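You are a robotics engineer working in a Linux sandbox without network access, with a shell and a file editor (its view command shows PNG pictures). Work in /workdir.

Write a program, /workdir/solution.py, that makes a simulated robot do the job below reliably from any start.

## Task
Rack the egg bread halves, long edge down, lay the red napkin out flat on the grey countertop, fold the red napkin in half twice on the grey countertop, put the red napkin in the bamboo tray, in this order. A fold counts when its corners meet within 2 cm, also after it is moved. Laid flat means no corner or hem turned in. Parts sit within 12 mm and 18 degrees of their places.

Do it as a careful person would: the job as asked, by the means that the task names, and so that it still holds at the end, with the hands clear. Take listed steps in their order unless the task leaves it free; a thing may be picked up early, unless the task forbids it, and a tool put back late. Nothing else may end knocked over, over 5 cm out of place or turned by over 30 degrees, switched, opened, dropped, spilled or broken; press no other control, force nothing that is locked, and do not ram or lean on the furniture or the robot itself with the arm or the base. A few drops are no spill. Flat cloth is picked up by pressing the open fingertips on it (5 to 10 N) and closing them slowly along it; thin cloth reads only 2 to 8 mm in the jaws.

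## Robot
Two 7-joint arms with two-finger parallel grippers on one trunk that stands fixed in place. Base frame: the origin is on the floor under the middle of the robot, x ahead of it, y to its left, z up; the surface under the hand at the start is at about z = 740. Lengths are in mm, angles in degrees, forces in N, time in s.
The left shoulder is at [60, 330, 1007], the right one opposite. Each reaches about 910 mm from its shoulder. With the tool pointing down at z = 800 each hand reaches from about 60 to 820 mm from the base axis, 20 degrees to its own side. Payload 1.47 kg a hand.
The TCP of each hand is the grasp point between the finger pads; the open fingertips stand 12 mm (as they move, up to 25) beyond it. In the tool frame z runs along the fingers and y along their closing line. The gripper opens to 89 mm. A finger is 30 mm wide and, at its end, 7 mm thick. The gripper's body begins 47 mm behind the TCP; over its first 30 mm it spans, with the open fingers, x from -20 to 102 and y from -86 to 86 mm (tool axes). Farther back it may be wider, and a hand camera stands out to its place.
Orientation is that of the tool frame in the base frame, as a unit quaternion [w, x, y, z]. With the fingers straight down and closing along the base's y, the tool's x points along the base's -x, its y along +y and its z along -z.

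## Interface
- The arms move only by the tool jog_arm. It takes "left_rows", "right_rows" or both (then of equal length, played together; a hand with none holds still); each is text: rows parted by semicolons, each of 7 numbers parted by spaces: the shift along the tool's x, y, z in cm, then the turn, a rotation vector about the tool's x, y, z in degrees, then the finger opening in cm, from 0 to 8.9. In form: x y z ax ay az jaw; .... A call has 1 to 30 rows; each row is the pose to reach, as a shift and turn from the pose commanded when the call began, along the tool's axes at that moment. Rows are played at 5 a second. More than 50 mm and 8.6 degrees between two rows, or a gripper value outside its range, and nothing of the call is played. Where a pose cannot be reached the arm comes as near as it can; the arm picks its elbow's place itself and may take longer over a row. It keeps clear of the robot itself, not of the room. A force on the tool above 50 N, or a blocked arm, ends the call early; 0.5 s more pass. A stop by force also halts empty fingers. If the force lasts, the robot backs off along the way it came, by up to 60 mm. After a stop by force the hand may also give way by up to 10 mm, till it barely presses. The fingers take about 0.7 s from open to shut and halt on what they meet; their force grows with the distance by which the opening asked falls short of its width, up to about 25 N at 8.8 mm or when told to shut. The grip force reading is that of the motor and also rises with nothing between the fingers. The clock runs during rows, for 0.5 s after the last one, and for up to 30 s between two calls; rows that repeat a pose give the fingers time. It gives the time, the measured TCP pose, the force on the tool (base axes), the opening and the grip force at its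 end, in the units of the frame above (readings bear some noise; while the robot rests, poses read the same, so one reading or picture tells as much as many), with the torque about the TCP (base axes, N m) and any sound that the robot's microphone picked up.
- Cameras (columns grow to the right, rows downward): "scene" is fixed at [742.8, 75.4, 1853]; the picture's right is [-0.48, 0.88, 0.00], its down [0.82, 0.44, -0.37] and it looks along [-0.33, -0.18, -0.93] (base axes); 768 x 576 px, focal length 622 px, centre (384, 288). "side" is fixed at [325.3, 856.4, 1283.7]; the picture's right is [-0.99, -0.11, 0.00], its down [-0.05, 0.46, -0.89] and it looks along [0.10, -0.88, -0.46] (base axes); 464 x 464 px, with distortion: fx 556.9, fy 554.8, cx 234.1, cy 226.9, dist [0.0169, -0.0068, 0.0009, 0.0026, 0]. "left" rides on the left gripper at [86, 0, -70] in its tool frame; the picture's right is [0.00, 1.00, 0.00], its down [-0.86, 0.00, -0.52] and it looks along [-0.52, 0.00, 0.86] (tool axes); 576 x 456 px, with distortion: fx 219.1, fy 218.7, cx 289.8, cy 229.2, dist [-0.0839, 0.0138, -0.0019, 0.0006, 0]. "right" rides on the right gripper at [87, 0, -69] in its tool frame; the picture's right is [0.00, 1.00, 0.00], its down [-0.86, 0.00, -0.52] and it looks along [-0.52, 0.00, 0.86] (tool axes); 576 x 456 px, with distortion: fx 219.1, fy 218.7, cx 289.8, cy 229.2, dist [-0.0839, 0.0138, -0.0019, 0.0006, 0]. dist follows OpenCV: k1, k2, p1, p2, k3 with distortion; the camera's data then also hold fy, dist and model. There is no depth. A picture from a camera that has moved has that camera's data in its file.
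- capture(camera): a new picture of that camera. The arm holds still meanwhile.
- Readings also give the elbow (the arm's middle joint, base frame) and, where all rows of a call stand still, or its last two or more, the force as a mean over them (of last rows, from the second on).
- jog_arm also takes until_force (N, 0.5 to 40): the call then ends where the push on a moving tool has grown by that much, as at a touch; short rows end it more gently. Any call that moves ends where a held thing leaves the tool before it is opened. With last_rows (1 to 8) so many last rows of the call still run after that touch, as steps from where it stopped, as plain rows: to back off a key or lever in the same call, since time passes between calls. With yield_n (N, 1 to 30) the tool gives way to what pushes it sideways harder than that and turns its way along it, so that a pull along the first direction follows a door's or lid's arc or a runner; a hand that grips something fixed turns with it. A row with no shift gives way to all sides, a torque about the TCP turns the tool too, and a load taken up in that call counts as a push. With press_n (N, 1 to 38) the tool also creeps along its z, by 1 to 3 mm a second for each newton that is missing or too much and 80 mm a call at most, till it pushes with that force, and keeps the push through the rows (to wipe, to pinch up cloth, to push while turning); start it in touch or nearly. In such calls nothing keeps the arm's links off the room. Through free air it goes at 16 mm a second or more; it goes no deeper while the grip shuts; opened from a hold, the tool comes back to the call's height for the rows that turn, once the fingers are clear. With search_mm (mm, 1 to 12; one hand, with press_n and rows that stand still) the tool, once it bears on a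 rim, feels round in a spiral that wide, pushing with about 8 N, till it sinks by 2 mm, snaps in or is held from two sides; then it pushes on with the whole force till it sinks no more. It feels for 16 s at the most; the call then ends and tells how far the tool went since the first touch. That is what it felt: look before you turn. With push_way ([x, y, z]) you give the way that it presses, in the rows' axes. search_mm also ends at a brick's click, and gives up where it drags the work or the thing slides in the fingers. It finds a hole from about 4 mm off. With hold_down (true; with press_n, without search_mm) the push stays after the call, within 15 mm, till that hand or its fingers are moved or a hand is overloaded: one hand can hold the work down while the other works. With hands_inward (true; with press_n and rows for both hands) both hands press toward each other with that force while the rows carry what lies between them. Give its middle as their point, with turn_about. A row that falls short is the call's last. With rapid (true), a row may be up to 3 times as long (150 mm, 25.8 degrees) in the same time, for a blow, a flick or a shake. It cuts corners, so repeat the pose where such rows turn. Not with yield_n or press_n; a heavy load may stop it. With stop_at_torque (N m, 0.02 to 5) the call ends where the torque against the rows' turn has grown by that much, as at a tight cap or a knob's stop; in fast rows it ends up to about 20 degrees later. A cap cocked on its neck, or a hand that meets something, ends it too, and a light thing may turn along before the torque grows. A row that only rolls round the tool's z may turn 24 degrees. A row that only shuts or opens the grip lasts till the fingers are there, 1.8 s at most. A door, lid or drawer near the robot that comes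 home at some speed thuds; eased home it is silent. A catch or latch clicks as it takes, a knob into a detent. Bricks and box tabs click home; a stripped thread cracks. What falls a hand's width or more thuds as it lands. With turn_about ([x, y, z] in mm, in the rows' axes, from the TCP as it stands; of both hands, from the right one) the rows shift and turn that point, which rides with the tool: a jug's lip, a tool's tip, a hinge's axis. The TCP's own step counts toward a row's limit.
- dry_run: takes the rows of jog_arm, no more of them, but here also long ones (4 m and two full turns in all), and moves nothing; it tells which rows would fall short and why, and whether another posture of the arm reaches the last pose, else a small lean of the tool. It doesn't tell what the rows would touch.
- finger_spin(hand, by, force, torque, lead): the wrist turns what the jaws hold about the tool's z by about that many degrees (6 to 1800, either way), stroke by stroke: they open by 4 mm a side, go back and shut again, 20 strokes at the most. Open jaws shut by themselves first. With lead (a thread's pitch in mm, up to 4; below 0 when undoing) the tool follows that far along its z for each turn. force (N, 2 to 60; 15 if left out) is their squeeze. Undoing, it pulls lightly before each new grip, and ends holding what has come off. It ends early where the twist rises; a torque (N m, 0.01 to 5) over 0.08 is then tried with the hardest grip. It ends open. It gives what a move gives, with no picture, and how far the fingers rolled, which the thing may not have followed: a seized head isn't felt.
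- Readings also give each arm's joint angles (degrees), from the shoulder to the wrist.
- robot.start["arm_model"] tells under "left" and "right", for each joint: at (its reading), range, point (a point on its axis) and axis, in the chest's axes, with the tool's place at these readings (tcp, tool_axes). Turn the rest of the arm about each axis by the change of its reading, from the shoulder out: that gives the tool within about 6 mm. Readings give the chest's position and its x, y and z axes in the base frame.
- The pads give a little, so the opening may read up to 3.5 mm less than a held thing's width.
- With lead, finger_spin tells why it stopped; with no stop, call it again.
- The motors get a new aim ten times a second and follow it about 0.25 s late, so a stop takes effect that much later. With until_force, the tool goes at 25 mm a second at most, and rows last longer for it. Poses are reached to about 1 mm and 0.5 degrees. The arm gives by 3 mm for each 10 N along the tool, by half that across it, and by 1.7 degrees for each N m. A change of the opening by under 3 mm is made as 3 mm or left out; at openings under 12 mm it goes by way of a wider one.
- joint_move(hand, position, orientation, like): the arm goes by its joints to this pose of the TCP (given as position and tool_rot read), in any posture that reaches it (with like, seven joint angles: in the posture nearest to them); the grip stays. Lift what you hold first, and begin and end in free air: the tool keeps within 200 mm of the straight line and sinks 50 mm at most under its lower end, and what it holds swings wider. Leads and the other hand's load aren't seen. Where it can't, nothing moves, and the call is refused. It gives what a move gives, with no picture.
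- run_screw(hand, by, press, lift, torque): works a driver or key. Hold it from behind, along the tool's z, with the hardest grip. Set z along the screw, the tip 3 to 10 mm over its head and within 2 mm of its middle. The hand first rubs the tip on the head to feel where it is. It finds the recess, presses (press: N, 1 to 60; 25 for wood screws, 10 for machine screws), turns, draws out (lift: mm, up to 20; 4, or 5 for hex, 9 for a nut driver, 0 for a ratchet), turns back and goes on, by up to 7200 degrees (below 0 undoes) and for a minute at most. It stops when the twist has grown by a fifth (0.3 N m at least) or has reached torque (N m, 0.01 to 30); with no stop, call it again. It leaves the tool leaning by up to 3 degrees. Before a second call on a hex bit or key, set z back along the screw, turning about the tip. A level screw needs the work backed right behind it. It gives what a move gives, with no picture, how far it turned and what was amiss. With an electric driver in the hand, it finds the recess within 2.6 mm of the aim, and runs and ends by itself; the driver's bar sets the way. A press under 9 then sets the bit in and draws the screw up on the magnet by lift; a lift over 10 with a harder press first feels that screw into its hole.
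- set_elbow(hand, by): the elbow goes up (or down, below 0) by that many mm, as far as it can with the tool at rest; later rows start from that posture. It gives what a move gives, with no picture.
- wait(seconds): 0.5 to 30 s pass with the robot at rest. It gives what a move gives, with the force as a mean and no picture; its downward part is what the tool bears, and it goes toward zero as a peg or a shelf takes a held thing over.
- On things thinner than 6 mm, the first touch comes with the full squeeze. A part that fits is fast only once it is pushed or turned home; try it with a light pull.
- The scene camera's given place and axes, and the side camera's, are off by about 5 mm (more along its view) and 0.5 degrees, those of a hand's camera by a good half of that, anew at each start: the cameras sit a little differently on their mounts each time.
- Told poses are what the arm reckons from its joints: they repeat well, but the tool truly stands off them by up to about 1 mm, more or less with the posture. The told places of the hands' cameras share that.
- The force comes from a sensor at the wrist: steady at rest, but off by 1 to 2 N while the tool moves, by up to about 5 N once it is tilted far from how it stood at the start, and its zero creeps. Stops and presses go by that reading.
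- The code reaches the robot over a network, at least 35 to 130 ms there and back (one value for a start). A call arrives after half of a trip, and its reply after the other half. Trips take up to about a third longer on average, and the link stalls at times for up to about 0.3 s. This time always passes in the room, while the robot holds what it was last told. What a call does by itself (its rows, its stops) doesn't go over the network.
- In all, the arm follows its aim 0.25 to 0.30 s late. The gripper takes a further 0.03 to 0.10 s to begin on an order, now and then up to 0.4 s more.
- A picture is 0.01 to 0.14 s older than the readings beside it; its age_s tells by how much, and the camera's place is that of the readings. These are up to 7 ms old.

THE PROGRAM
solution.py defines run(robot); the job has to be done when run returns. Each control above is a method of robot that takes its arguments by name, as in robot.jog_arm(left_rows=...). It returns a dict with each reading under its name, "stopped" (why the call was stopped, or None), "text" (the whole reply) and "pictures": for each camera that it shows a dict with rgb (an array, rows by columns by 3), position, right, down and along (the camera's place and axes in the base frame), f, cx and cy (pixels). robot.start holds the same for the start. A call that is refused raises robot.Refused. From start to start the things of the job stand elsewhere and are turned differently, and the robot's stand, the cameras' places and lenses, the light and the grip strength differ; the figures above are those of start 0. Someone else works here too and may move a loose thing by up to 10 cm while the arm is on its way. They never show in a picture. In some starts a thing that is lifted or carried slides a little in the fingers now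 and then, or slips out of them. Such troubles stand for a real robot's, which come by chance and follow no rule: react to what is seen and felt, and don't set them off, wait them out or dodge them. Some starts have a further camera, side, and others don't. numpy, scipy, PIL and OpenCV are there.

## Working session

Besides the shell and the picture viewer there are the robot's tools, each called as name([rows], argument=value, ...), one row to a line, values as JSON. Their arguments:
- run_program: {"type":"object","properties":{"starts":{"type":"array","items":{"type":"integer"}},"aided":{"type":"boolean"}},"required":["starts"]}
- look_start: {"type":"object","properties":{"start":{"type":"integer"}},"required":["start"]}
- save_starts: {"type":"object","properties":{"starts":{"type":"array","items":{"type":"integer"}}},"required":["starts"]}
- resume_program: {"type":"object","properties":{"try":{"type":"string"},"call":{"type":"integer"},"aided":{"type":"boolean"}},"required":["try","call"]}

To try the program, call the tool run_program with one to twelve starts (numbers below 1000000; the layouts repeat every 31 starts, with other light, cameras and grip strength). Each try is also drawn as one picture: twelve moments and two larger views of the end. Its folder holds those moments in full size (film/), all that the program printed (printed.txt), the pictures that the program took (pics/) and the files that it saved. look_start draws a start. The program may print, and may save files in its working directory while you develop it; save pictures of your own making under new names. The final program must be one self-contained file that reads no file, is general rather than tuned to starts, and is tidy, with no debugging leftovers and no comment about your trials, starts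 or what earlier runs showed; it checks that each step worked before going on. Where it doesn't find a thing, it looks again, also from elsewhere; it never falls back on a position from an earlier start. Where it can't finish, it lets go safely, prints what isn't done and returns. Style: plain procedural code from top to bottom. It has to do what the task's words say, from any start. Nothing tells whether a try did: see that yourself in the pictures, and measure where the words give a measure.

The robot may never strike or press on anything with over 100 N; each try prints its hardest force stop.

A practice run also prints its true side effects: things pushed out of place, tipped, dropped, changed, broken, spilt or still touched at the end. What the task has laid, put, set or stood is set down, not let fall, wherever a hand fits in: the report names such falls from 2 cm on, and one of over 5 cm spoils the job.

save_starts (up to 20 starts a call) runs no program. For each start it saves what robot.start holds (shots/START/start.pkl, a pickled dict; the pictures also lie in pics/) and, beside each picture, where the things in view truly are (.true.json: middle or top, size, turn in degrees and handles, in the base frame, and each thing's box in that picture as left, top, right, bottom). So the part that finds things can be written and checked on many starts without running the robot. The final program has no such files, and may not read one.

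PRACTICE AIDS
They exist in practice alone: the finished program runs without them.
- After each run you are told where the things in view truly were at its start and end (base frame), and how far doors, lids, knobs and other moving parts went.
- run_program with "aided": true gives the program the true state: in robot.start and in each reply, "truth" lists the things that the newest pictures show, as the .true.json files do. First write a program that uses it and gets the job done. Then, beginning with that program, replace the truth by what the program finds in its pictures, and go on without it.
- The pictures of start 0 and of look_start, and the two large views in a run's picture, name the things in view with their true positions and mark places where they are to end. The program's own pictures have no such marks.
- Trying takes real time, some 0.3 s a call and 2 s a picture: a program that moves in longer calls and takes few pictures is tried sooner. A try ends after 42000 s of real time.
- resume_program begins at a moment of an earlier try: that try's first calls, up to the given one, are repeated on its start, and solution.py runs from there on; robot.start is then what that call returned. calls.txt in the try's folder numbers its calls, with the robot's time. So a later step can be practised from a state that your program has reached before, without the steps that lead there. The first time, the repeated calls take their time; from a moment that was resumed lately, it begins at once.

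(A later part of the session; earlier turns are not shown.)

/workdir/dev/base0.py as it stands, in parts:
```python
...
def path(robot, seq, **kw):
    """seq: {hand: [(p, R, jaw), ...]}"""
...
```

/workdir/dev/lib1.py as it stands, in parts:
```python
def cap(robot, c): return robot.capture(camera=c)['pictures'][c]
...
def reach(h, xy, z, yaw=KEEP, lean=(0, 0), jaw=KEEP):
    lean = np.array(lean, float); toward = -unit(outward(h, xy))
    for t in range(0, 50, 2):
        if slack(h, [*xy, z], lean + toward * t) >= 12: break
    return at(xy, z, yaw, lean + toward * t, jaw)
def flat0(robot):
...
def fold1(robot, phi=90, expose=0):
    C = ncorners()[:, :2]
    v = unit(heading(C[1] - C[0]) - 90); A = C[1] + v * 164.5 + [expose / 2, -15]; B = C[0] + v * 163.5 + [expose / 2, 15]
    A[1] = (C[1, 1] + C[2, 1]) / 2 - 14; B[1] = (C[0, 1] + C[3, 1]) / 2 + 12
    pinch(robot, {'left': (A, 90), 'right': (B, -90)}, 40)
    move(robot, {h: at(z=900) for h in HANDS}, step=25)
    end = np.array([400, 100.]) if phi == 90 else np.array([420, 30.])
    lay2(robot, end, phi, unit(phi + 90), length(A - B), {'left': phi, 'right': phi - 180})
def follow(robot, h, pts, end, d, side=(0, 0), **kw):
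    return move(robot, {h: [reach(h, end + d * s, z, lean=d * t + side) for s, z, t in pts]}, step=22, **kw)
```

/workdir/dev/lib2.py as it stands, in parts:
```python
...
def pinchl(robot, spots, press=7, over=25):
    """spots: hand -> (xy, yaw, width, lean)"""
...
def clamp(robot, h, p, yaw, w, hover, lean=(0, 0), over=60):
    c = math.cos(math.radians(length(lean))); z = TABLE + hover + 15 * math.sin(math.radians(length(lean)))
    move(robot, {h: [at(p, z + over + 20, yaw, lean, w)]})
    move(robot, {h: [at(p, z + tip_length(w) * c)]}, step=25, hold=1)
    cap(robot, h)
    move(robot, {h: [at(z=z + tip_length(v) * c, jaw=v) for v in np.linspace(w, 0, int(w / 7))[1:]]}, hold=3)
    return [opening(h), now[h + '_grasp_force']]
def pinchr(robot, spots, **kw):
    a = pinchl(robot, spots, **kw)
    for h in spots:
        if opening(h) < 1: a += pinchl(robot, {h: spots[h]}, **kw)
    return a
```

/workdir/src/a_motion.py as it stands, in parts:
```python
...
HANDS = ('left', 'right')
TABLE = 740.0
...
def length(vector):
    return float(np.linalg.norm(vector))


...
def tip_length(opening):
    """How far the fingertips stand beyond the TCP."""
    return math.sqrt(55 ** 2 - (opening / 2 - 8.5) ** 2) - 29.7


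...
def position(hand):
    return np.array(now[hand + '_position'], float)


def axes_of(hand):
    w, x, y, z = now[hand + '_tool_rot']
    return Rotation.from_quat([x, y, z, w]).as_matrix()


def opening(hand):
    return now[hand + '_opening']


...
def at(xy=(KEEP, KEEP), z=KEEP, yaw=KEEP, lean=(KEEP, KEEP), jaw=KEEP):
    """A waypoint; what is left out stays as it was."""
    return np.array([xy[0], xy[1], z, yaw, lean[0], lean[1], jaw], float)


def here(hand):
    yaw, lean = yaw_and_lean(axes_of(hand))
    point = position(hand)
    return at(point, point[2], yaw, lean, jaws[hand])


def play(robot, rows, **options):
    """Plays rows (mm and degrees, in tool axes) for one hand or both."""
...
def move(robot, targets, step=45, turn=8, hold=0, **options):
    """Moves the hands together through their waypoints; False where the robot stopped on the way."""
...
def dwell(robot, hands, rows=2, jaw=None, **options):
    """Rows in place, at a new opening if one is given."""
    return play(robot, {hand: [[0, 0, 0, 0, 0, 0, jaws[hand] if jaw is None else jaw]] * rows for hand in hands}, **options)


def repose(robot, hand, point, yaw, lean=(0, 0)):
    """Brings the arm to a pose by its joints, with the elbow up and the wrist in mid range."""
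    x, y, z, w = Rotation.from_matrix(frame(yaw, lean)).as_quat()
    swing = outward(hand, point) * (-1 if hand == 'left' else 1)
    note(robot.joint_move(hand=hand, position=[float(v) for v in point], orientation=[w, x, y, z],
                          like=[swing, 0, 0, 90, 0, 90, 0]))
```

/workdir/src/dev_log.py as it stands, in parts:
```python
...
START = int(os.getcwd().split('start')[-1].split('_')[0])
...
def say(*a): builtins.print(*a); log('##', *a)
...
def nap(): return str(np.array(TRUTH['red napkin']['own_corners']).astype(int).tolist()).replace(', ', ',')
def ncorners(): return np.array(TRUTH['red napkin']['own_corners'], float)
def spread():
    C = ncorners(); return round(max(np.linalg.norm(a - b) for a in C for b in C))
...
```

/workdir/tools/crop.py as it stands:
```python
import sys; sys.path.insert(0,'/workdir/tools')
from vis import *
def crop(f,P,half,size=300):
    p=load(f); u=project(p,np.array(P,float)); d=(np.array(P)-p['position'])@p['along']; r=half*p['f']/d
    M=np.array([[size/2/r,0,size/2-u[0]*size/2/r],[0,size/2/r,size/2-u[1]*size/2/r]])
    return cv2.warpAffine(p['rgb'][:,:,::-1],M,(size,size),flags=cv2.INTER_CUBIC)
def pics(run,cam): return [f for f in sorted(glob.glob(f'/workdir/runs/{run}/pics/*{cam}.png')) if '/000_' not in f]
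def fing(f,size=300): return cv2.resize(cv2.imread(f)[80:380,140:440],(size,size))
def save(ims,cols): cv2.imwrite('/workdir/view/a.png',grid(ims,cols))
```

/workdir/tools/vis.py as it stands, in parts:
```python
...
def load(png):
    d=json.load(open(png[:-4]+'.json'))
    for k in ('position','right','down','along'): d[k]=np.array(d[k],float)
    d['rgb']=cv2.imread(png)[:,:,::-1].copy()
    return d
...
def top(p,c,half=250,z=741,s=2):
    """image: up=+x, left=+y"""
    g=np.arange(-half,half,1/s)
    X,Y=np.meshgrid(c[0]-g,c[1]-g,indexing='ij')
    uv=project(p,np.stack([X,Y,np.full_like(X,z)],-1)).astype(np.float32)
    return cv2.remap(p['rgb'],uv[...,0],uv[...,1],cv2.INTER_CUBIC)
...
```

run_program(starts=[0,31,62,93,124,155,186,217,248,279,310,341], aided=true)

```text
start 0: the program ran to its end; ended at 118 s after 58 calls; force stops 0; side effects: none; picture: runs/019_start0/film.png
truly, at the start (base frame, mm): toast rack middle [685.0, -398.0, 761.0], turned -78.0 degrees; egg bread half middle [324.0, -199.0, 748.0], turned 51.0 degrees; egg bread half middle [438.0, -300.0, 748.0], turned 13.0 degrees; egg bread half middle [690.0, -153.0, 748.0], turned -110.0 degrees; egg bread half middle [582.0, -242.0, 748.0], turned -88.0 degrees; red napkin middle [486.0, -54.0, 755.0], its own corners [[443.0, -83.0, 741.0], [381.0, -41.0, 755.0], [501.0, 114.0, 741.0], [588.0, -142.0, 741.0]], 37% lying open; grey countertop top [548.0, 153.0, 740.0], turned 90.0 degrees; napkin tray top [336.0, -463.0, 745.0], turned -91.0 degrees; bamboo tray middle [336.0, -463.0, 755.0], turned -91.0 degrees
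truly, at the end (base frame, mm): toast rack middle [685.0, -398.0, 761.0], turned -78.0 degrees; egg bread half middle [324.0, -199.0, 748.0], turned 51.0 degrees; egg bread half middle [438.0, -300.0, 748.0], turned 13.0 degrees; egg bread half middle [690.0, -153.0, 748.0], turned -110.0 degrees; egg bread half middle [582.0, -242.0, 748.0], turned -88.0 degrees; red napkin middle [453.0, -23.0, 745.0], its own corners [[537.0, 48.0, 741.0], [542.0, 46.0, 741.0], [531.0, 47.0, 744.0], [509.0, 42.0, 740.0]], 25% lying open; grey countertop top [548.0, 153.0, 740.0], turned 90.0 degrees; napkin tray top [336.0, -463.0, 745.0], turned -91.0 degrees
fold1 [[560,-69,741],[559,263,741],[558,265,742],[560,-67,744]]
FOLD2 0 [2.8, 4.0, 19.4] [[561,-29,741],[551,234,741],[550,232,742],[560,-23,744]][[509,158,782],[518,161,786],[500,163,789],[496,146,790]] spread 33 [[537,48,741],[542,46,741],[531,47,744],[509,42,740]]

start 31: the program ran to its end; ended at 116 s after 58 calls; force stops 0; side effects: none; picture: runs/019_start31/film.png
truly, at the start (base frame, mm): toast rack middle [685.0, -398.0, 761.0], turned -78.0 degrees; egg bread half middle [324.0, -199.0, 748.0], turned 51.0 degrees; egg bread half middle [438.0, -300.0, 748.0], turned 13.0 degrees; egg bread half middle [690.0, -153.0, 748.0], turned -110.0 degrees; egg bread half middle [582.0, -242.0, 748.0], turned -88.0 degrees; red napkin middle [486.0, -54.0, 755.0], its own corners [[443.0, -83.0, 741.0], [381.0, -41.0, 755.0], [501.0, 114.0, 741.0], [588.0, -142.0, 741.0]], 37% lying open; grey countertop top [548.0, 153.0, 740.0], turned 90.0 degrees; napkin tray top [336.0, -463.0, 745.0], turned -91.0 degrees; bamboo tray middle [336.0, -463.0, 755.0], turned -91.0 degrees
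truly, at the end (base frame, mm): toast rack middle [685.0, -398.0, 761.0], turned -78.0 degrees; egg bread half middle [324.0, -199.0, 748.0], turned 51.0 degrees; egg bread half middle [438.0, -300.0, 748.0], turned 13.0 degrees; egg bread half middle [690.0, -153.0, 748.0], turned -110.0 degrees; egg bread half middle [582.0, -242.0, 748.0], turned -88.0 degrees; red napkin middle [455.0, -30.0, 745.0], its own corners [[534.0, 52.0, 741.0], [536.0, 52.0, 741.0], [536.0, 45.0, 744.0], [525.0, 37.0, 741.0]], 25% lying open; grey countertop top [548.0, 153.0, 740.0], turned 90.0 degrees; napkin tray top [336.0, -463.0, 745.0], turned -91.0 degrees
fold1 [[559,-71,741],[559,260,741],[559,268,741],[559,-67,744]]
FOLD2 1 [4.5, 5.1, 3.8] [[555,-35,741],[552,233,741],[555,229,741],[555,-27,744]][[515,173,776],[517,174,777],[515,186,785],[517,163,788]] spread 19 [[534,52,741],[536,52,741],[536,45,744],[525,37,741]]

start 62: the program ran to its end; ended at 103 s after 59 calls; force stops 0; side effects: none; picture: runs/019_start62/film.png
truly, at the start (base frame, mm): toast rack middle [685.0, -398.0, 761.0], turned -78.0 degrees; egg bread half middle [324.0, -199.0, 748.0], turned 51.0 degrees; egg bread half middle [438.0, -300.0, 748.0], turned 13.0 degrees; egg bread half middle [690.0, -153.0, 748.0], turned -110.0 degrees; egg bread half middle [582.0, -242.0, 748.0], turned -88.0 degrees; red napkin middle [486.0, -54.0, 755.0], its own corners [[443.0, -83.0, 741.0], [381.0, -41.0, 755.0], [501.0, 114.0, 741.0], [588.0, -142.0, 741.0]], 37% lying open; grey countertop top [548.0, 153.0, 740.0], turned 90.0 degrees; napkin tray top [336.0, -463.0, 745.0], turned -91.0 degrees; bamboo tray middle [336.0, -463.0, 755.0], turned -91.0 degrees
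truly, at the end (base frame, mm): toast rack middle [685.0, -398.0, 761.0], turned -78.0 degrees; egg bread half middle [324.0, -199.0, 748.0], turned 51.0 degrees; egg bread half middle [438.0, -300.0, 748.0], turned 13.0 degrees; egg bread half middle [690.0, -153.0, 748.0], turned -110.0 degrees; egg bread half middle [582.0, -242.0, 748.0], turned -88.0 degrees; red napkin middle [447.0, -20.0, 745.0], its own corners [[522.0, 61.0, 741.0], [524.0, 62.0, 742.0], [538.0, 37.0, 741.0], [500.0, 36.0, 741.0]], 26% lying open; grey countertop top [548.0, 153.0, 740.0], turned 90.0 degrees; napkin tray top [336.0, -463.0, 745.0], turned -91.0 degrees
fold1 [[561,-71,741],[561,262,741],[560,259,742],[560,-68,744]]
FOLD2 2 [5.3, 2.9] [[559,-44,741],[550,242,741],[558,221,742],[560,-36,744]][[501,166,768],[500,166,767],[513,178,792],[500,163,787]] spread 38 [[522,61,741],[524,62,742],[538,37,741],[500,36,741]]

start 93: the program ran to its end; ended at 117 s after 58 calls; force stops 0; side effects: none; picture: runs/019_start93/film.png
truly, at the start (base frame, mm): toast rack middle [686.0, -397.0, 761.0], turned -78.0 degrees; egg bread half middle [324.0, -199.0, 748.0], turned 51.0 degrees; egg bread half middle [438.0, -300.0, 748.0], turned 13.0 degrees; egg bread half middle [690.0, -152.0, 748.0], turned -110.0 degrees; egg bread half middle [582.0, -242.0, 748.0], turned -88.0 degrees; red napkin middle [486.0, -53.0, 755.0], its own corners [[443.0, -82.0, 741.0], [381.0, -41.0, 755.0], [501.0, 114.0, 741.0], [589.0, -141.0, 741.0]], 37% lying open; grey countertop top [548.0, 153.0, 740.0], turned 90.0 degrees; napkin tray top [336.0, -463.0, 745.0], turned -91.0 degrees; bamboo tray middle [336.0, -463.0, 755.0], turned -91.0 degrees
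truly, at the end (base frame, mm): toast rack middle [686.0, -397.0, 761.0], turned -78.0 degrees; egg bread half middle [324.0, -199.0, 748.0], turned 51.0 degrees; egg bread half middle [438.0, -300.0, 748.0], turned 13.0 degrees; egg bread half middle [690.0, -152.0, 748.0], turned -110.0 degrees; egg bread half middle [582.0, -242.0, 748.0], turned -88.0 degrees; red napkin middle [441.0, -17.0, 748.0], its own corners [[520.0, 62.0, 741.0], [519.0, 67.0, 742.0], [533.0, 37.0, 741.0], [523.0, 30.0, 741.0]], 25% lying open; grey countertop top [548.0, 153.0, 740.0], turned 90.0 degrees; napkin tray top [336.0, -463.0, 745.0], turned -91.0 degrees
fold1 [[559,-69,741],[557,263,741],[557,263,742],[559,-67,745]]
FOLD2 3 [1.9, 2.9, 27.3] [[531,-52,741],[536,243,741],[539,229,741],[537,-35,743]][[493,144,769],[492,145,769],[484,152,790],[488,141,792]] spread 37 [[520,62,741],[519,67,742],[533,37,741],[523,30,741]]

start 124: the program ran to its end; ended at 102 s after 59 calls; force stops 0; side effects: none; picture: runs/019_start124/film.png
truly, at the start (base frame, mm): toast rack middle [685.0, -398.0, 761.0], turned -78.0 degrees; egg bread half middle [324.0, -199.0, 748.0], turned 51.0 degrees; egg bread half middle [438.0, -300.0, 748.0], turned 13.0 degrees; egg bread half middle [690.0, -153.0, 748.0], turned -110.0 degrees; egg bread half middle [582.0, -242.0, 748.0], turned -88.0 degrees; red napkin middle [486.0, -54.0, 755.0], its own corners [[443.0, -83.0, 741.0], [381.0, -41.0, 755.0], [501.0, 114.0, 741.0], [588.0, -142.0, 741.0]], 37% lying open; grey countertop top [548.0, 153.0, 740.0], turned 90.0 degrees; napkin tray top [336.0, -463.0, 745.0], turned -91.0 degrees; bamboo tray middle [336.0, -463.0, 755.0], turned -91.0 degrees
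truly, at the end (base frame, mm): toast rack middle [685.0, -398.0, 761.0], turned -78.0 degrees; egg bread half middle [324.0, -199.0, 748.0], turned 51.0 degrees; egg bread half middle [438.0, -300.0, 748.0], turned 13.0 degrees; egg bread half middle [690.0, -153.0, 748.0], turned -110.0 degrees; egg bread half middle [582.0, -242.0, 748.0], turned -88.0 degrees; red napkin middle [443.0, -14.0, 744.0], its own corners [[521.0, 68.0, 742.0], [519.0, 70.0, 742.0], [525.0, 58.0, 744.0], [525.0, 43.0, 741.0]], 26% lying open; grey countertop top [548.0, 153.0, 740.0], turned 90.0 degrees; napkin tray top [336.0, -463.0, 745.0], turned -91.0 degrees
fold1 [[559,-64,741],[560,267,741],[561,265,742],[559,-60,745]]
FOLD2 4 [4.3, 4.9] [[552,-44,741],[549,247,741],[554,238,741],[556,-25,744]][[515,171,766],[514,172,766],[517,190,784],[518,159,788]] spread 28 [[521,68,742],[519,70,742],[525,58,744],[525,43,741]]

start 155: the program ran to its end; ended at 111 s after 58 calls; force stops 0; side effects: none; picture: runs/019_start155/film.png
truly, at the start (base frame, mm): toast rack middle [686.0, -397.0, 761.0], turned -78.0 degrees; egg bread half middle [324.0, -199.0, 748.0], turned 51.0 degrees; egg bread half middle [438.0, -300.0, 748.0], turned 13.0 degrees; egg bread half middle [690.0, -152.0, 748.0], turned -110.0 degrees; egg bread half middle [582.0, -242.0, 748.0], turned -88.0 degrees; red napkin middle [486.0, -53.0, 755.0], its own corners [[443.0, -82.0, 741.0], [381.0, -41.0, 755.0], [501.0, 114.0, 741.0], [589.0, -141.0, 741.0]], 37% lying open; grey countertop top [548.0, 153.0, 740.0], turned 90.0 degrees; napkin tray top [336.0, -463.0, 745.0], turned -91.0 degrees; bamboo tray middle [336.0, -463.0, 755.0], turned -91.0 degrees
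truly, at the end (base frame, mm): toast rack middle [686.0, -397.0, 761.0], turned -78.0 degrees; egg bread half middle [324.0, -199.0, 748.0], turned 51.0 degrees; egg bread half middle [438.0, -300.0, 748.0], turned 13.0 degrees; egg bread half middle [690.0, -152.0, 748.0], turned -110.0 degrees; egg bread half middle [582.0, -242.0, 748.0], turned -88.0 degrees; red napkin middle [450.0, -32.0, 748.0], its own corners [[517.0, 55.0, 741.0], [514.0, 58.0, 741.0], [510.0, 52.0, 743.0], [510.0, 42.0, 741.0]], 23% lying open; grey countertop top [548.0, 153.0, 740.0], turned 90.0 degrees; napkin tray top [336.0, -463.0, 745.0], turned -91.0 degrees
fold1 [[558,-75,741],[560,258,741],[561,262,741],[560,-68,744]]
FOLD2 5 [4.3, 2.7, 27.4] [[557,-39,741],[556,230,741],[559,224,741],[558,-32,744]][[503,181,774],[501,183,773],[495,188,781],[499,168,783]] spread 16 [[517,55,741],[514,58,741],[510,52,743],[510,42,741]]

start 186: the program ran to its end; ended at 107 s after 53 calls; force stops 0; side effects: none; picture: runs/019_start186/film.png
truly, at the start (base frame, mm): toast rack middle [686.0, -397.0, 761.0], turned -78.0 degrees; egg bread half middle [324.0, -199.0, 748.0], turned 51.0 degrees; egg bread half middle [438.0, -300.0, 748.0], turned 13.0 degrees; egg bread half middle [690.0, -152.0, 748.0], turned -110.0 degrees; egg bread half middle [582.0, -242.0, 748.0], turned -88.0 degrees; red napkin middle [486.0, -53.0, 755.0], its own corners [[443.0, -82.0, 741.0], [381.0, -41.0, 755.0], [501.0, 114.0, 741.0], [589.0, -141.0, 741.0]], 37% lying open; grey countertop top [548.0, 153.0, 740.0], turned 90.0 degrees; napkin tray top [336.0, -463.0, 745.0], turned -91.0 degrees; bamboo tray middle [336.0, -463.0, 755.0], turned -91.0 degrees
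truly, at the end (base frame, mm): toast rack middle [686.0, -397.0, 761.0], turned -78.0 degrees; egg bread half middle [324.0, -199.0, 748.0], turned 51.0 degrees; egg bread half middle [438.0, -300.0, 748.0], turned 13.0 degrees; egg bread half middle [690.0, -152.0, 748.0], turned -110.0 degrees; egg bread half middle [582.0, -242.0, 748.0], turned -88.0 degrees; red napkin middle [428.0, -12.0, 743.0], its own corners [[497.0, 76.0, 742.0], [500.0, 80.0, 742.0], [499.0, 69.0, 744.0], [489.0, 65.0, 741.0]], 26% lying open; grey countertop top [548.0, 153.0, 740.0], turned 90.0 degrees; napkin tray top [336.0, -463.0, 745.0], turned -91.0 degrees
fold1 [[558,-66,741],[557,266,741],[557,263,741],[558,-63,744]]
FOLD2 6 [2.8, 2.8, 22.1] [[520,-42,741],[544,238,741],[542,226,742],[517,-30,746]][[488,182,759],[497,183,759],[496,191,772],[476,173,767]] spread 19 [[497,76,742],[500,80,742],[499,69,744],[489,65,741]]

start 217: the program ran to its end; ended at 112 s after 53 calls; force stops 0; side effects: none; picture: runs/019_start217/film.png
truly, at the start (base frame, mm): toast rack middle [685.0, -398.0, 761.0], turned -78.0 degrees; egg bread half middle [324.0, -199.0, 748.0], turned 51.0 degrees; egg bread half middle [438.0, -300.0, 748.0], turned 13.0 degrees; egg bread half middle [690.0, -153.0, 748.0], turned -110.0 degrees; egg bread half middle [582.0, -242.0, 748.0], turned -88.0 degrees; red napkin middle [486.0, -54.0, 755.0], its own corners [[443.0, -83.0, 741.0], [381.0, -41.0, 755.0], [501.0, 114.0, 741.0], [588.0, -142.0, 741.0]], 37% lying open; grey countertop top [548.0, 153.0, 740.0], turned 90.0 degrees; napkin tray top [336.0, -463.0, 745.0], turned -91.0 degrees; bamboo tray middle [336.0, -463.0, 755.0], turned -91.0 degrees
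truly, at the end (base frame, mm): toast rack middle [685.0, -398.0, 761.0], turned -78.0 degrees; egg bread half middle [324.0, -199.0, 748.0], turned 51.0 degrees; egg bread half middle [438.0, -300.0, 748.0], turned 13.0 degrees; egg bread half middle [690.0, -153.0, 748.0], turned -110.0 degrees; egg bread half middle [582.0, -242.0, 748.0], turned -88.0 degrees; red napkin middle [435.0, -12.0, 744.0], its own corners [[508.0, 74.0, 741.0], [507.0, 77.0, 741.0], [513.0, 72.0, 742.0], [517.0, 46.0, 741.0]], 25% lying open; grey countertop top [548.0, 153.0, 740.0], turned 90.0 degrees; napkin tray top [336.0, -463.0, 745.0], turned -91.0 degrees
fold1 [[557,-72,741],[558,259,741],[560,267,741],[556,-69,744]]
FOLD2 7 [6.1, 2.9, 26.9] [[540,-44,741],[537,234,741],[534,235,741],[541,-27,742]][[501,192,762],[500,201,762],[506,223,775],[504,184,782]] spread 33 [[508,74,741],[507,77,741],[513,72,742],[517,46,741]]

start 248: the program ran to its end; ended at 106 s after 53 calls; force stops 0; side effects: none; picture: runs/019_start248/film.png
truly, at the start (base frame, mm): toast rack middle [685.0, -398.0, 761.0], turned -78.0 degrees; egg bread half middle [324.0, -199.0, 748.0], turned 51.0 degrees; egg bread half middle [438.0, -300.0, 748.0], turned 13.0 degrees; egg bread half middle [690.0, -153.0, 748.0], turned -110.0 degrees; egg bread half middle [582.0, -242.0, 748.0], turned -88.0 degrees; red napkin middle [486.0, -54.0, 755.0], its own corners [[443.0, -83.0, 741.0], [381.0, -41.0, 755.0], [501.0, 114.0, 741.0], [588.0, -142.0, 741.0]], 37% lying open; grey countertop top [548.0, 153.0, 740.0], turned 90.0 degrees; napkin tray top [336.0, -463.0, 745.0], turned -91.0 degrees; bamboo tray middle [336.0, -463.0, 755.0], turned -91.0 degrees
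truly, at the end (base frame, mm): toast rack middle [685.0, -398.0, 761.0], turned -78.0 degrees; egg bread half middle [324.0, -199.0, 748.0], turned 51.0 degrees; egg bread half middle [438.0, -300.0, 748.0], turned 13.0 degrees; egg bread half middle [690.0, -153.0, 748.0], turned -110.0 degrees; egg bread half middle [582.0, -242.0, 748.0], turned -88.0 degrees; red napkin middle [417.0, -2.0, 745.0], its own corners [[440.0, 38.0, 741.0], [447.0, 104.0, 741.0], [463.0, 91.0, 741.0], [427.0, 12.0, 741.0]], 26% lying open; grey countertop top [548.0, 153.0, 740.0], turned 90.0 degrees; napkin tray top [336.0, -463.0, 745.0], turned -91.0 degrees
fold1 [[558,-71,741],[558,260,741],[558,266,741],[559,-67,744]]
FOLD2 8 [2.8, 2.8, 19.5] [[515,-59,741],[526,247,741],[521,245,742],[517,-55,745]][[444,163,741],[460,202,741],[464,185,744],[453,156,741]] spread 94 [[440,38,741],[447,104,741],[463,91,741],[427,12,741]]

start 279: the program ran to its end; ended at 98 s after 54 calls; force stops 0; side effects: none; picture: runs/019_start279/film.png
truly, at the start (base frame, mm): toast rack middle [686.0, -397.0, 761.0], turned -78.0 degrees; egg bread half middle [324.0, -199.0, 748.0], turned 51.0 degrees; egg bread half middle [438.0, -300.0, 748.0], turned 13.0 degrees; egg bread half middle [690.0, -152.0, 748.0], turned -110.0 degrees; egg bread half middle [582.0, -242.0, 748.0], turned -88.0 degrees; red napkin middle [486.0, -53.0, 755.0], its own corners [[443.0, -82.0, 741.0], [381.0, -41.0, 755.0], [501.0, 114.0, 741.0], [589.0, -141.0, 741.0]], 37% lying open; grey countertop top [548.0, 153.0, 740.0], turned 90.0 degrees; napkin tray top [336.0, -463.0, 745.0], turned -91.0 degrees; bamboo tray middle [336.0, -463.0, 755.0], turned -91.0 degrees
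truly, at the end (base frame, mm): toast rack middle [686.0, -397.0, 761.0], turned -78.0 degrees; egg bread half middle [324.0, -199.0, 748.0], turned 51.0 degrees; egg bread half middle [438.0, -300.0, 748.0], turned 13.0 degrees; egg bread half middle [690.0, -152.0, 748.0], turned -110.0 degrees; egg bread half middle [582.0, -242.0, 748.0], turned -88.0 degrees; red napkin middle [436.0, -14.0, 746.0], its own corners [[485.0, 83.0, 741.0], [511.0, 76.0, 741.0], [512.0, 72.0, 741.0], [494.0, 59.0, 741.0]], 25% lying open; grey countertop top [548.0, 153.0, 740.0], turned 90.0 degrees; napkin tray top [336.0, -463.0, 745.0], turned -91.0 degrees
fold1 [[559,-71,741],[561,261,741],[561,264,741],[561,-65,744]]
FOLD2 9 [4.0, 2.8] [[516,-41,741],[535,240,741],[534,236,742],[519,-34,744]][[475,180,758],[502,194,767],[503,195,772],[478,171,771]] spread 29 [[485,83,741],[511,76,741],[512,72,741],[494,59,741]]

start 310: the program ran to its end; ended at 88 s after 51 calls; force stops 0; side effects: none; picture: runs/019_start310/film.png
truly, at the start (base frame, mm): toast rack middle [685.0, -398.0, 761.0], turned -78.0 degrees; egg bread half middle [324.0, -199.0, 748.0], turned 51.0 degrees; egg bread half middle [438.0, -300.0, 748.0], turned 13.0 degrees; egg bread half middle [690.0, -153.0, 748.0], turned -110.0 degrees; egg bread half middle [582.0, -242.0, 748.0], turned -88.0 degrees; red napkin middle [486.0, -54.0, 755.0], its own corners [[443.0, -83.0, 741.0], [381.0, -41.0, 755.0], [501.0, 114.0, 741.0], [588.0, -142.0, 741.0]], 37% lying open; grey countertop top [548.0, 153.0, 740.0], turned 90.0 degrees; napkin tray top [336.0, -463.0, 745.0], turned -91.0 degrees; bamboo tray middle [336.0, -463.0, 755.0], turned -91.0 degrees
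truly, at the end (base frame, mm): toast rack middle [685.0, -398.0, 761.0], turned -78.0 degrees; egg bread half middle [324.0, -199.0, 748.0], turned 51.0 degrees; egg bread half middle [438.0, -300.0, 748.0], turned 13.0 degrees; egg bread half middle [690.0, -153.0, 748.0], turned -110.0 degrees; egg bread half middle [582.0, -242.0, 748.0], turned -88.0 degrees; red napkin middle [472.0, 107.0, 742.0], its own corners [[542.0, -64.0, 741.0], [553.0, 268.0, 741.0], [552.0, 275.0, 746.0], [546.0, -50.0, 747.0]], 50% lying open; grey countertop top [548.0, 153.0, 740.0], turned 90.0 degrees; napkin tray top [336.0, -463.0, 745.0], turned -91.0 degrees
fold1 [[555,-73,741],[560,260,741],[559,267,747],[558,-61,747]]
FOLD2 10 [0.8, 0.0] [[542,-64,741],[553,268,741],[552,275,746],[545,-52,748]] spread 339 [[542,-64,741],[553,268,741],[552,275,746],[546,-50,747]]

start 341: the program ran to its end; ended at 87 s after 51 calls; force stops 0; side effects: none; picture: runs/019_start341/film.png
truly, at the start (base frame, mm): toast rack middle [685.0, -398.0, 761.0], turned -78.0 degrees; egg bread half middle [324.0, -199.0, 748.0], turned 51.0 degrees; egg bread half middle [438.0, -300.0, 748.0], turned 13.0 degrees; egg bread half middle [690.0, -153.0, 748.0], turned -110.0 degrees; egg bread half middle [582.0, -242.0, 748.0], turned -88.0 degrees; red napkin middle [486.0, -54.0, 755.0], its own corners [[443.0, -83.0, 741.0], [381.0, -41.0, 755.0], [501.0, 114.0, 741.0], [588.0, -142.0, 741.0]], 37% lying open; grey countertop top [548.0, 153.0, 740.0], turned 90.0 degrees; napkin tray top [336.0, -463.0, 745.0], turned -91.0 degrees; bamboo tray middle [336.0, -463.0, 755.0], turned -91.0 degrees
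truly, at the end (base frame, mm): toast rack middle [685.0, -398.0, 761.0], turned -78.0 degrees; egg bread half middle [324.0, -199.0, 748.0], turned 51.0 degrees; egg bread half middle [438.0, -300.0, 748.0], turned 13.0 degrees; egg bread half middle [690.0, -153.0, 748.0], turned -110.0 degrees; egg bread half middle [582.0, -242.0, 748.0], turned -88.0 degrees; red napkin middle [482.0, 96.0, 741.0], its own corners [[560.0, -72.0, 741.0], [559.0, 260.0, 741.0], [560.0, 265.0, 741.0], [559.0, -69.0, 744.0]], 51% lying open; grey countertop top [548.0, 153.0, 740.0], turned 90.0 degrees; napkin tray top [336.0, -463.0, 745.0], turned -91.0 degrees
fold1 [[560,-72,741],[559,260,741],[560,265,741],[559,-69,744]]
FOLD2 11 [0.0, 0.0] [[560,-72,741],[559,260,741],[560,265,741],[559,-69,744]] spread 337 [[560,-72,741],[559,260,741],[560,265,741],[559,-69,744]]
```

```bash
cd /workdir; python3 - <<'E'
import sys; sys.path.insert(0,'tools')
from crop import *
ims=[]
for r in ('019_start31','019_start155','019_start186'):
    S=pics(r,'side'); R=pics(r,'right')
    f=lambda p: cv2.resize(cv2.imread(p)[100:400,100:480],(380,300))
    ims+=[f(R[2]), f(R[3]), crop(S[-4],(440,170,840),150,300), top(load(R[-1]),(440,-20),130,745,300/260)[:,:,::-1]]
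save(ims,4)
E
grep -E "clamp|pinchl" runs/019_start155/log.txt | cut -c1-150
```

```text
33 464s t=65.7 pinchl jog  |l [414,94,788] y-180 l0,0 F[-0.1,0.2,0.4] j50.5/0.0 q7=-99
34 467s t=66.4 pinchl jog  |l [414,95,767] y-180 l-0,-0 F[0.1,0.3,0.6] j50.5/0.1 q7=-98
35 481s t=68.1 pinchl jog press_n=7 |l [414,93,764] y-180 l-0,-0 F[0.0,0.9,8.6] j50.5/1.3 q7=-97
36 509s t=70.8 pinchl jog press_n=7 |l [414,93,766] y179 l-0,0 F[0.5,1.1,6.9] j4.3/3.9 q7=-99
37 526s t=72.4 pinchl jog  |l [414,94,767] y179 l-0,0 F[0.3,0.3,0.1] j4.3/4.1 q7=-99
39 551s t=75.1 clamp jog  |r [506,94,827] y-0 l8,-0 F[-0.1,0.3,-0.1] j59.7/0.0 q7=27
40 565s t=76.4 clamp jog  |r [506,95,768] y0 l8,-0 F[0.0,0.0,-0.3] j59.7/0.0 q7=26
42 773s t=94.2 clamp jog  |r [506,95,772] y-0 l8,-0 F[-0.2,-0.2,-0.7] j2.7/27.4 q7=26
```

View /workdir/view/a.png

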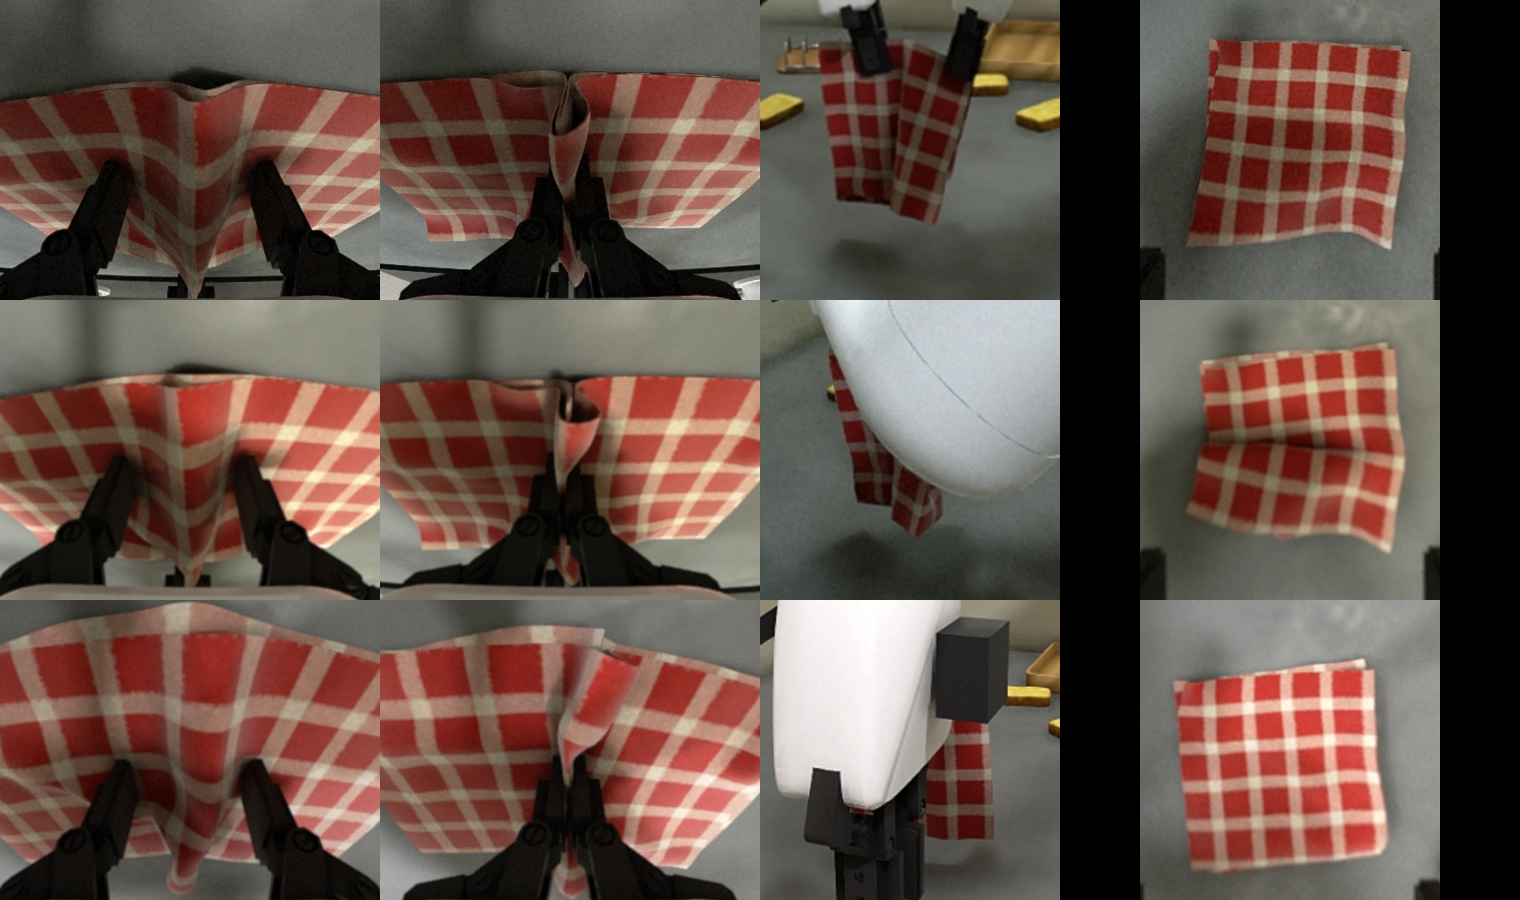

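```bash
cd /workdir; python3 - <<'E'
s=open('dev/lib2.py').read()
s=s.replace("""    move(robot, {h: [at(z=z + tip_length(v) * c, jaw=v) for v in np.linspace(w, 0, int(w / 7))[1:]]}, hold=3)
""","""    play(robot, {h: [[0, 0, tip_length(w) - tip_length(v), 0, 0, 1.0 * (k % 2), v] for k, v in enumerate(list(np.linspace(w, 0, int(w / 5))[1:]) + [0, 0, 0])]})
""")
s+='''
def edge(robot, spots, press=6):
    """spots: hand -> (edge point, inward unit, yaw, inside, outside, lean)"""
    go = {}
    for h, (p, u, a, din, dout, l) in spots.items():
        w = din + dout; go[h] = (p + u * (din - w / 2), a, w, TABLE + 3 + tip_length(w) + 12 * math.sin(math.radians(length(l))), l)
    move(robot, {h: [at(p, z + 30, a, l, w)] for h, (p, a, w, z, l) in go.items()})
    move(robot, {h: [at(p, z + 4)] for h, (p, a, w, z, l) in go.items()}, step=30)
    dwell(robot, spots, 3, press_n=press)
    rows = {}
    for h, (p, u, a, din, dout, l) in spots.items():
        w = din + dout; sg = np.sign(axes_of(h)[:2, 1] @ u)
        rows[h] = [[0, sg * (w - max(v, 5)) / 2, tip_length(w) - tip_length(v), 0, 0, 0, v] for v in np.linspace(w, 0, 11)[1:]]
    play(robot, rows, press_n=press)
    a = [opening(h) for h in spots]
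    play(robot, {h: [[0, 0, -z, 0, 0, 0, 0] for z in (1.5, 3, 4, 4, 4)] for h in spots})
    return a + [opening(h) for h in spots]
def lay1(robot, R, end, d, top=930):
    move(robot, {R: [at(z=860), reach(R, end - 260 * d, top, lean=(0, 0))]}, step=22, hold=2)
    cap(robot, 'side'); cap(robot, R); info = nap()
    follow(robot, R, [(-215, top - 40, 0), (-130, top - 62, 0), (-25, 785, 22), (0, 777, 22)], end, d)
    cap(robot, 'side')
    dwell(robot, [R], 2, jaw=26)
    move(robot, {R: reach(R, end + 45 * d, 820, lean=here(R)[4:6])}, step=15)
    return info
'''
open('dev/lib2.py','w').write(s)
E
cat > dev/e13.py <<'E'
def main(robot):
    k = START // 31 % 12; R = 'right'; L = 'left'
    flat0(robot); info = ''; a = None
    fold1(robot, 90, 0)
    move(robot, {L: at((420, 300), 900, lean=(0, 0)), R: at((470, 100), 900, 0, (0, 0), 84)})
    cap(robot, R); C = ncorners(); y0 = C[:, 1].mean(); xb = C[:, 0].mean(); x0 = xb - 164
    say('fold1', nap())
    d = np.array([0, -1.]); Z = np.zeros(2)
    repose(robot, L, [x0 - 20, y0 + 60, 900], -150)
    if k < 9:
        zm, lean, s, hover, w, wm = [(800, 25, 85, 5, 60, 50), (800, 25, 85, 15, 60, 50), (815, 25, 85, 25, 60, 50), (815, 35, 90, 15, 70, 50), (830, 25, 85, 35, 60, 50), (790, 35, 85, 8, 60, 50),
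            (800, 25, 85, 15, 60, 70), (800, 25, 75, 18, 50, 40), (785, 25, 85, 8, 50, 70)][k]
        move(robot, {R: at((xb + 30, y0), 850, 0, (8, 0)), L: at((x0, y0), 850, -180, (0, 0))})
        a = pinchr(robot, {L: (np.array([x0 + 14, y0]), -180, wm, Z)})
        move(robot, {L: at(z=zm, lean=(-lean, 0))}, step=15, hold=1)
        cap(robot, 'side')
        a += clamp(robot, R, np.array([x0 + s, y0]), 0, w, hover, np.array([6., 0]))
        cap(robot, R); cap(robot, 'side'); info = nap()
        dwell(robot, [L], 2, jaw=30)
        move(robot, {L: [at(position(L)[:2] - [45, 0], zm + 35), at((330, 100), 900, lean=(0, 0))]}, step=25)
        repose(robot, L, [230, 480, 950], 0)
        info += lay1(robot, R, np.array([x0 + 50, -70]), d)
    else:
        ye = y0 - 165; u = -d; ll = np.array([-10., 0])
        move(robot, {R: at((xb, ye), 850, 0, (0, 0)), L: at((x0, ye), 850, -180, ll)})
        if k == 9: a = pinchl(robot, {L: (np.array([x0 + 14, ye + 36]), -180, 50, ll), R: (np.array([xb - 14, ye + 36]), 0, 50, Z)})
        else:
            din = 30 if k == 10 else 44
            a = edge(robot, {L: (np.array([x0 + 14, ye]), u, -180, din, 10, ll), R: (np.array([xb - 16, ye]), u, 0, din, 10, Z)})
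        cap(robot, R); cap(robot, L)
        P = {h: position(h) for h in HANDS}; r = y0 - P[R][1]
        ts = np.linspace(0, 3.1, 13)[1:]
        arc = lambda h, ts: [reach(h, (P[h][0], y0 - r * math.cos(t)), 772 + 105 * math.sin(t), lean=np.array([0, 8 * t]) + (ll if h == L else 0)) for t in ts]
        move(robot, {h: arc(h, ts[:6]) for h in HANDS}); cap(robot, 'side'); cap(robot, R); info = nap()
        move(robot, {h: arc(h, ts[6:]) for h in HANDS}); cap(robot, 'side')
        dwell(robot, HANDS, 2, jaw=26)
        move(robot, {h: at(position(h)[:2] + [0, 25], 830) for h in HANDS}, step=15)
        move(robot, {L: at((300, 300), 950, -90, (0, 0))}); repose(robot, L, [230, 480, 950], 0)
    cap(robot, 'side'); c = np.array(TRUTH['red napkin']['centre'][:2])
    move(robot, {R: reach(R, c + [10, 0], 900, 0, (0, 0), 84)})
    cap(robot, R)
    say('FOLD2', k, a, info, 'spread', spread(), nap())
    if spread() > 60 or k >= 9: return
    C = ncorners(); c = np.array(TRUTH['red napkin']['centre'][:2]); yf = C[:2, 1].mean() - 163
    din = (18, 26, 34)[k % 3]
    a = edge(robot, {R: (np.array([C[:, 0].mean() - 82, yf]), -d, 0, din, 14, Z)}); cap(robot, R); info = nap()
    info += lay1(robot, R, np.array([c[0], -70]), d, 925)
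    move(robot, {R: reach(R, c + [10, 0], 900, 0, (0, 0), 84)}); cap(robot, R)
    say('MOVED', din, a, info, 'spread', spread(), nap())
E
cat src/a_motion.py src/dev_log.py dev/lib1.py dev/lib2.py dev/e13.py > solution.py; python3 -c "import ast;ast.parse(open('solution.py').read())"
```

```text
(no output)
```

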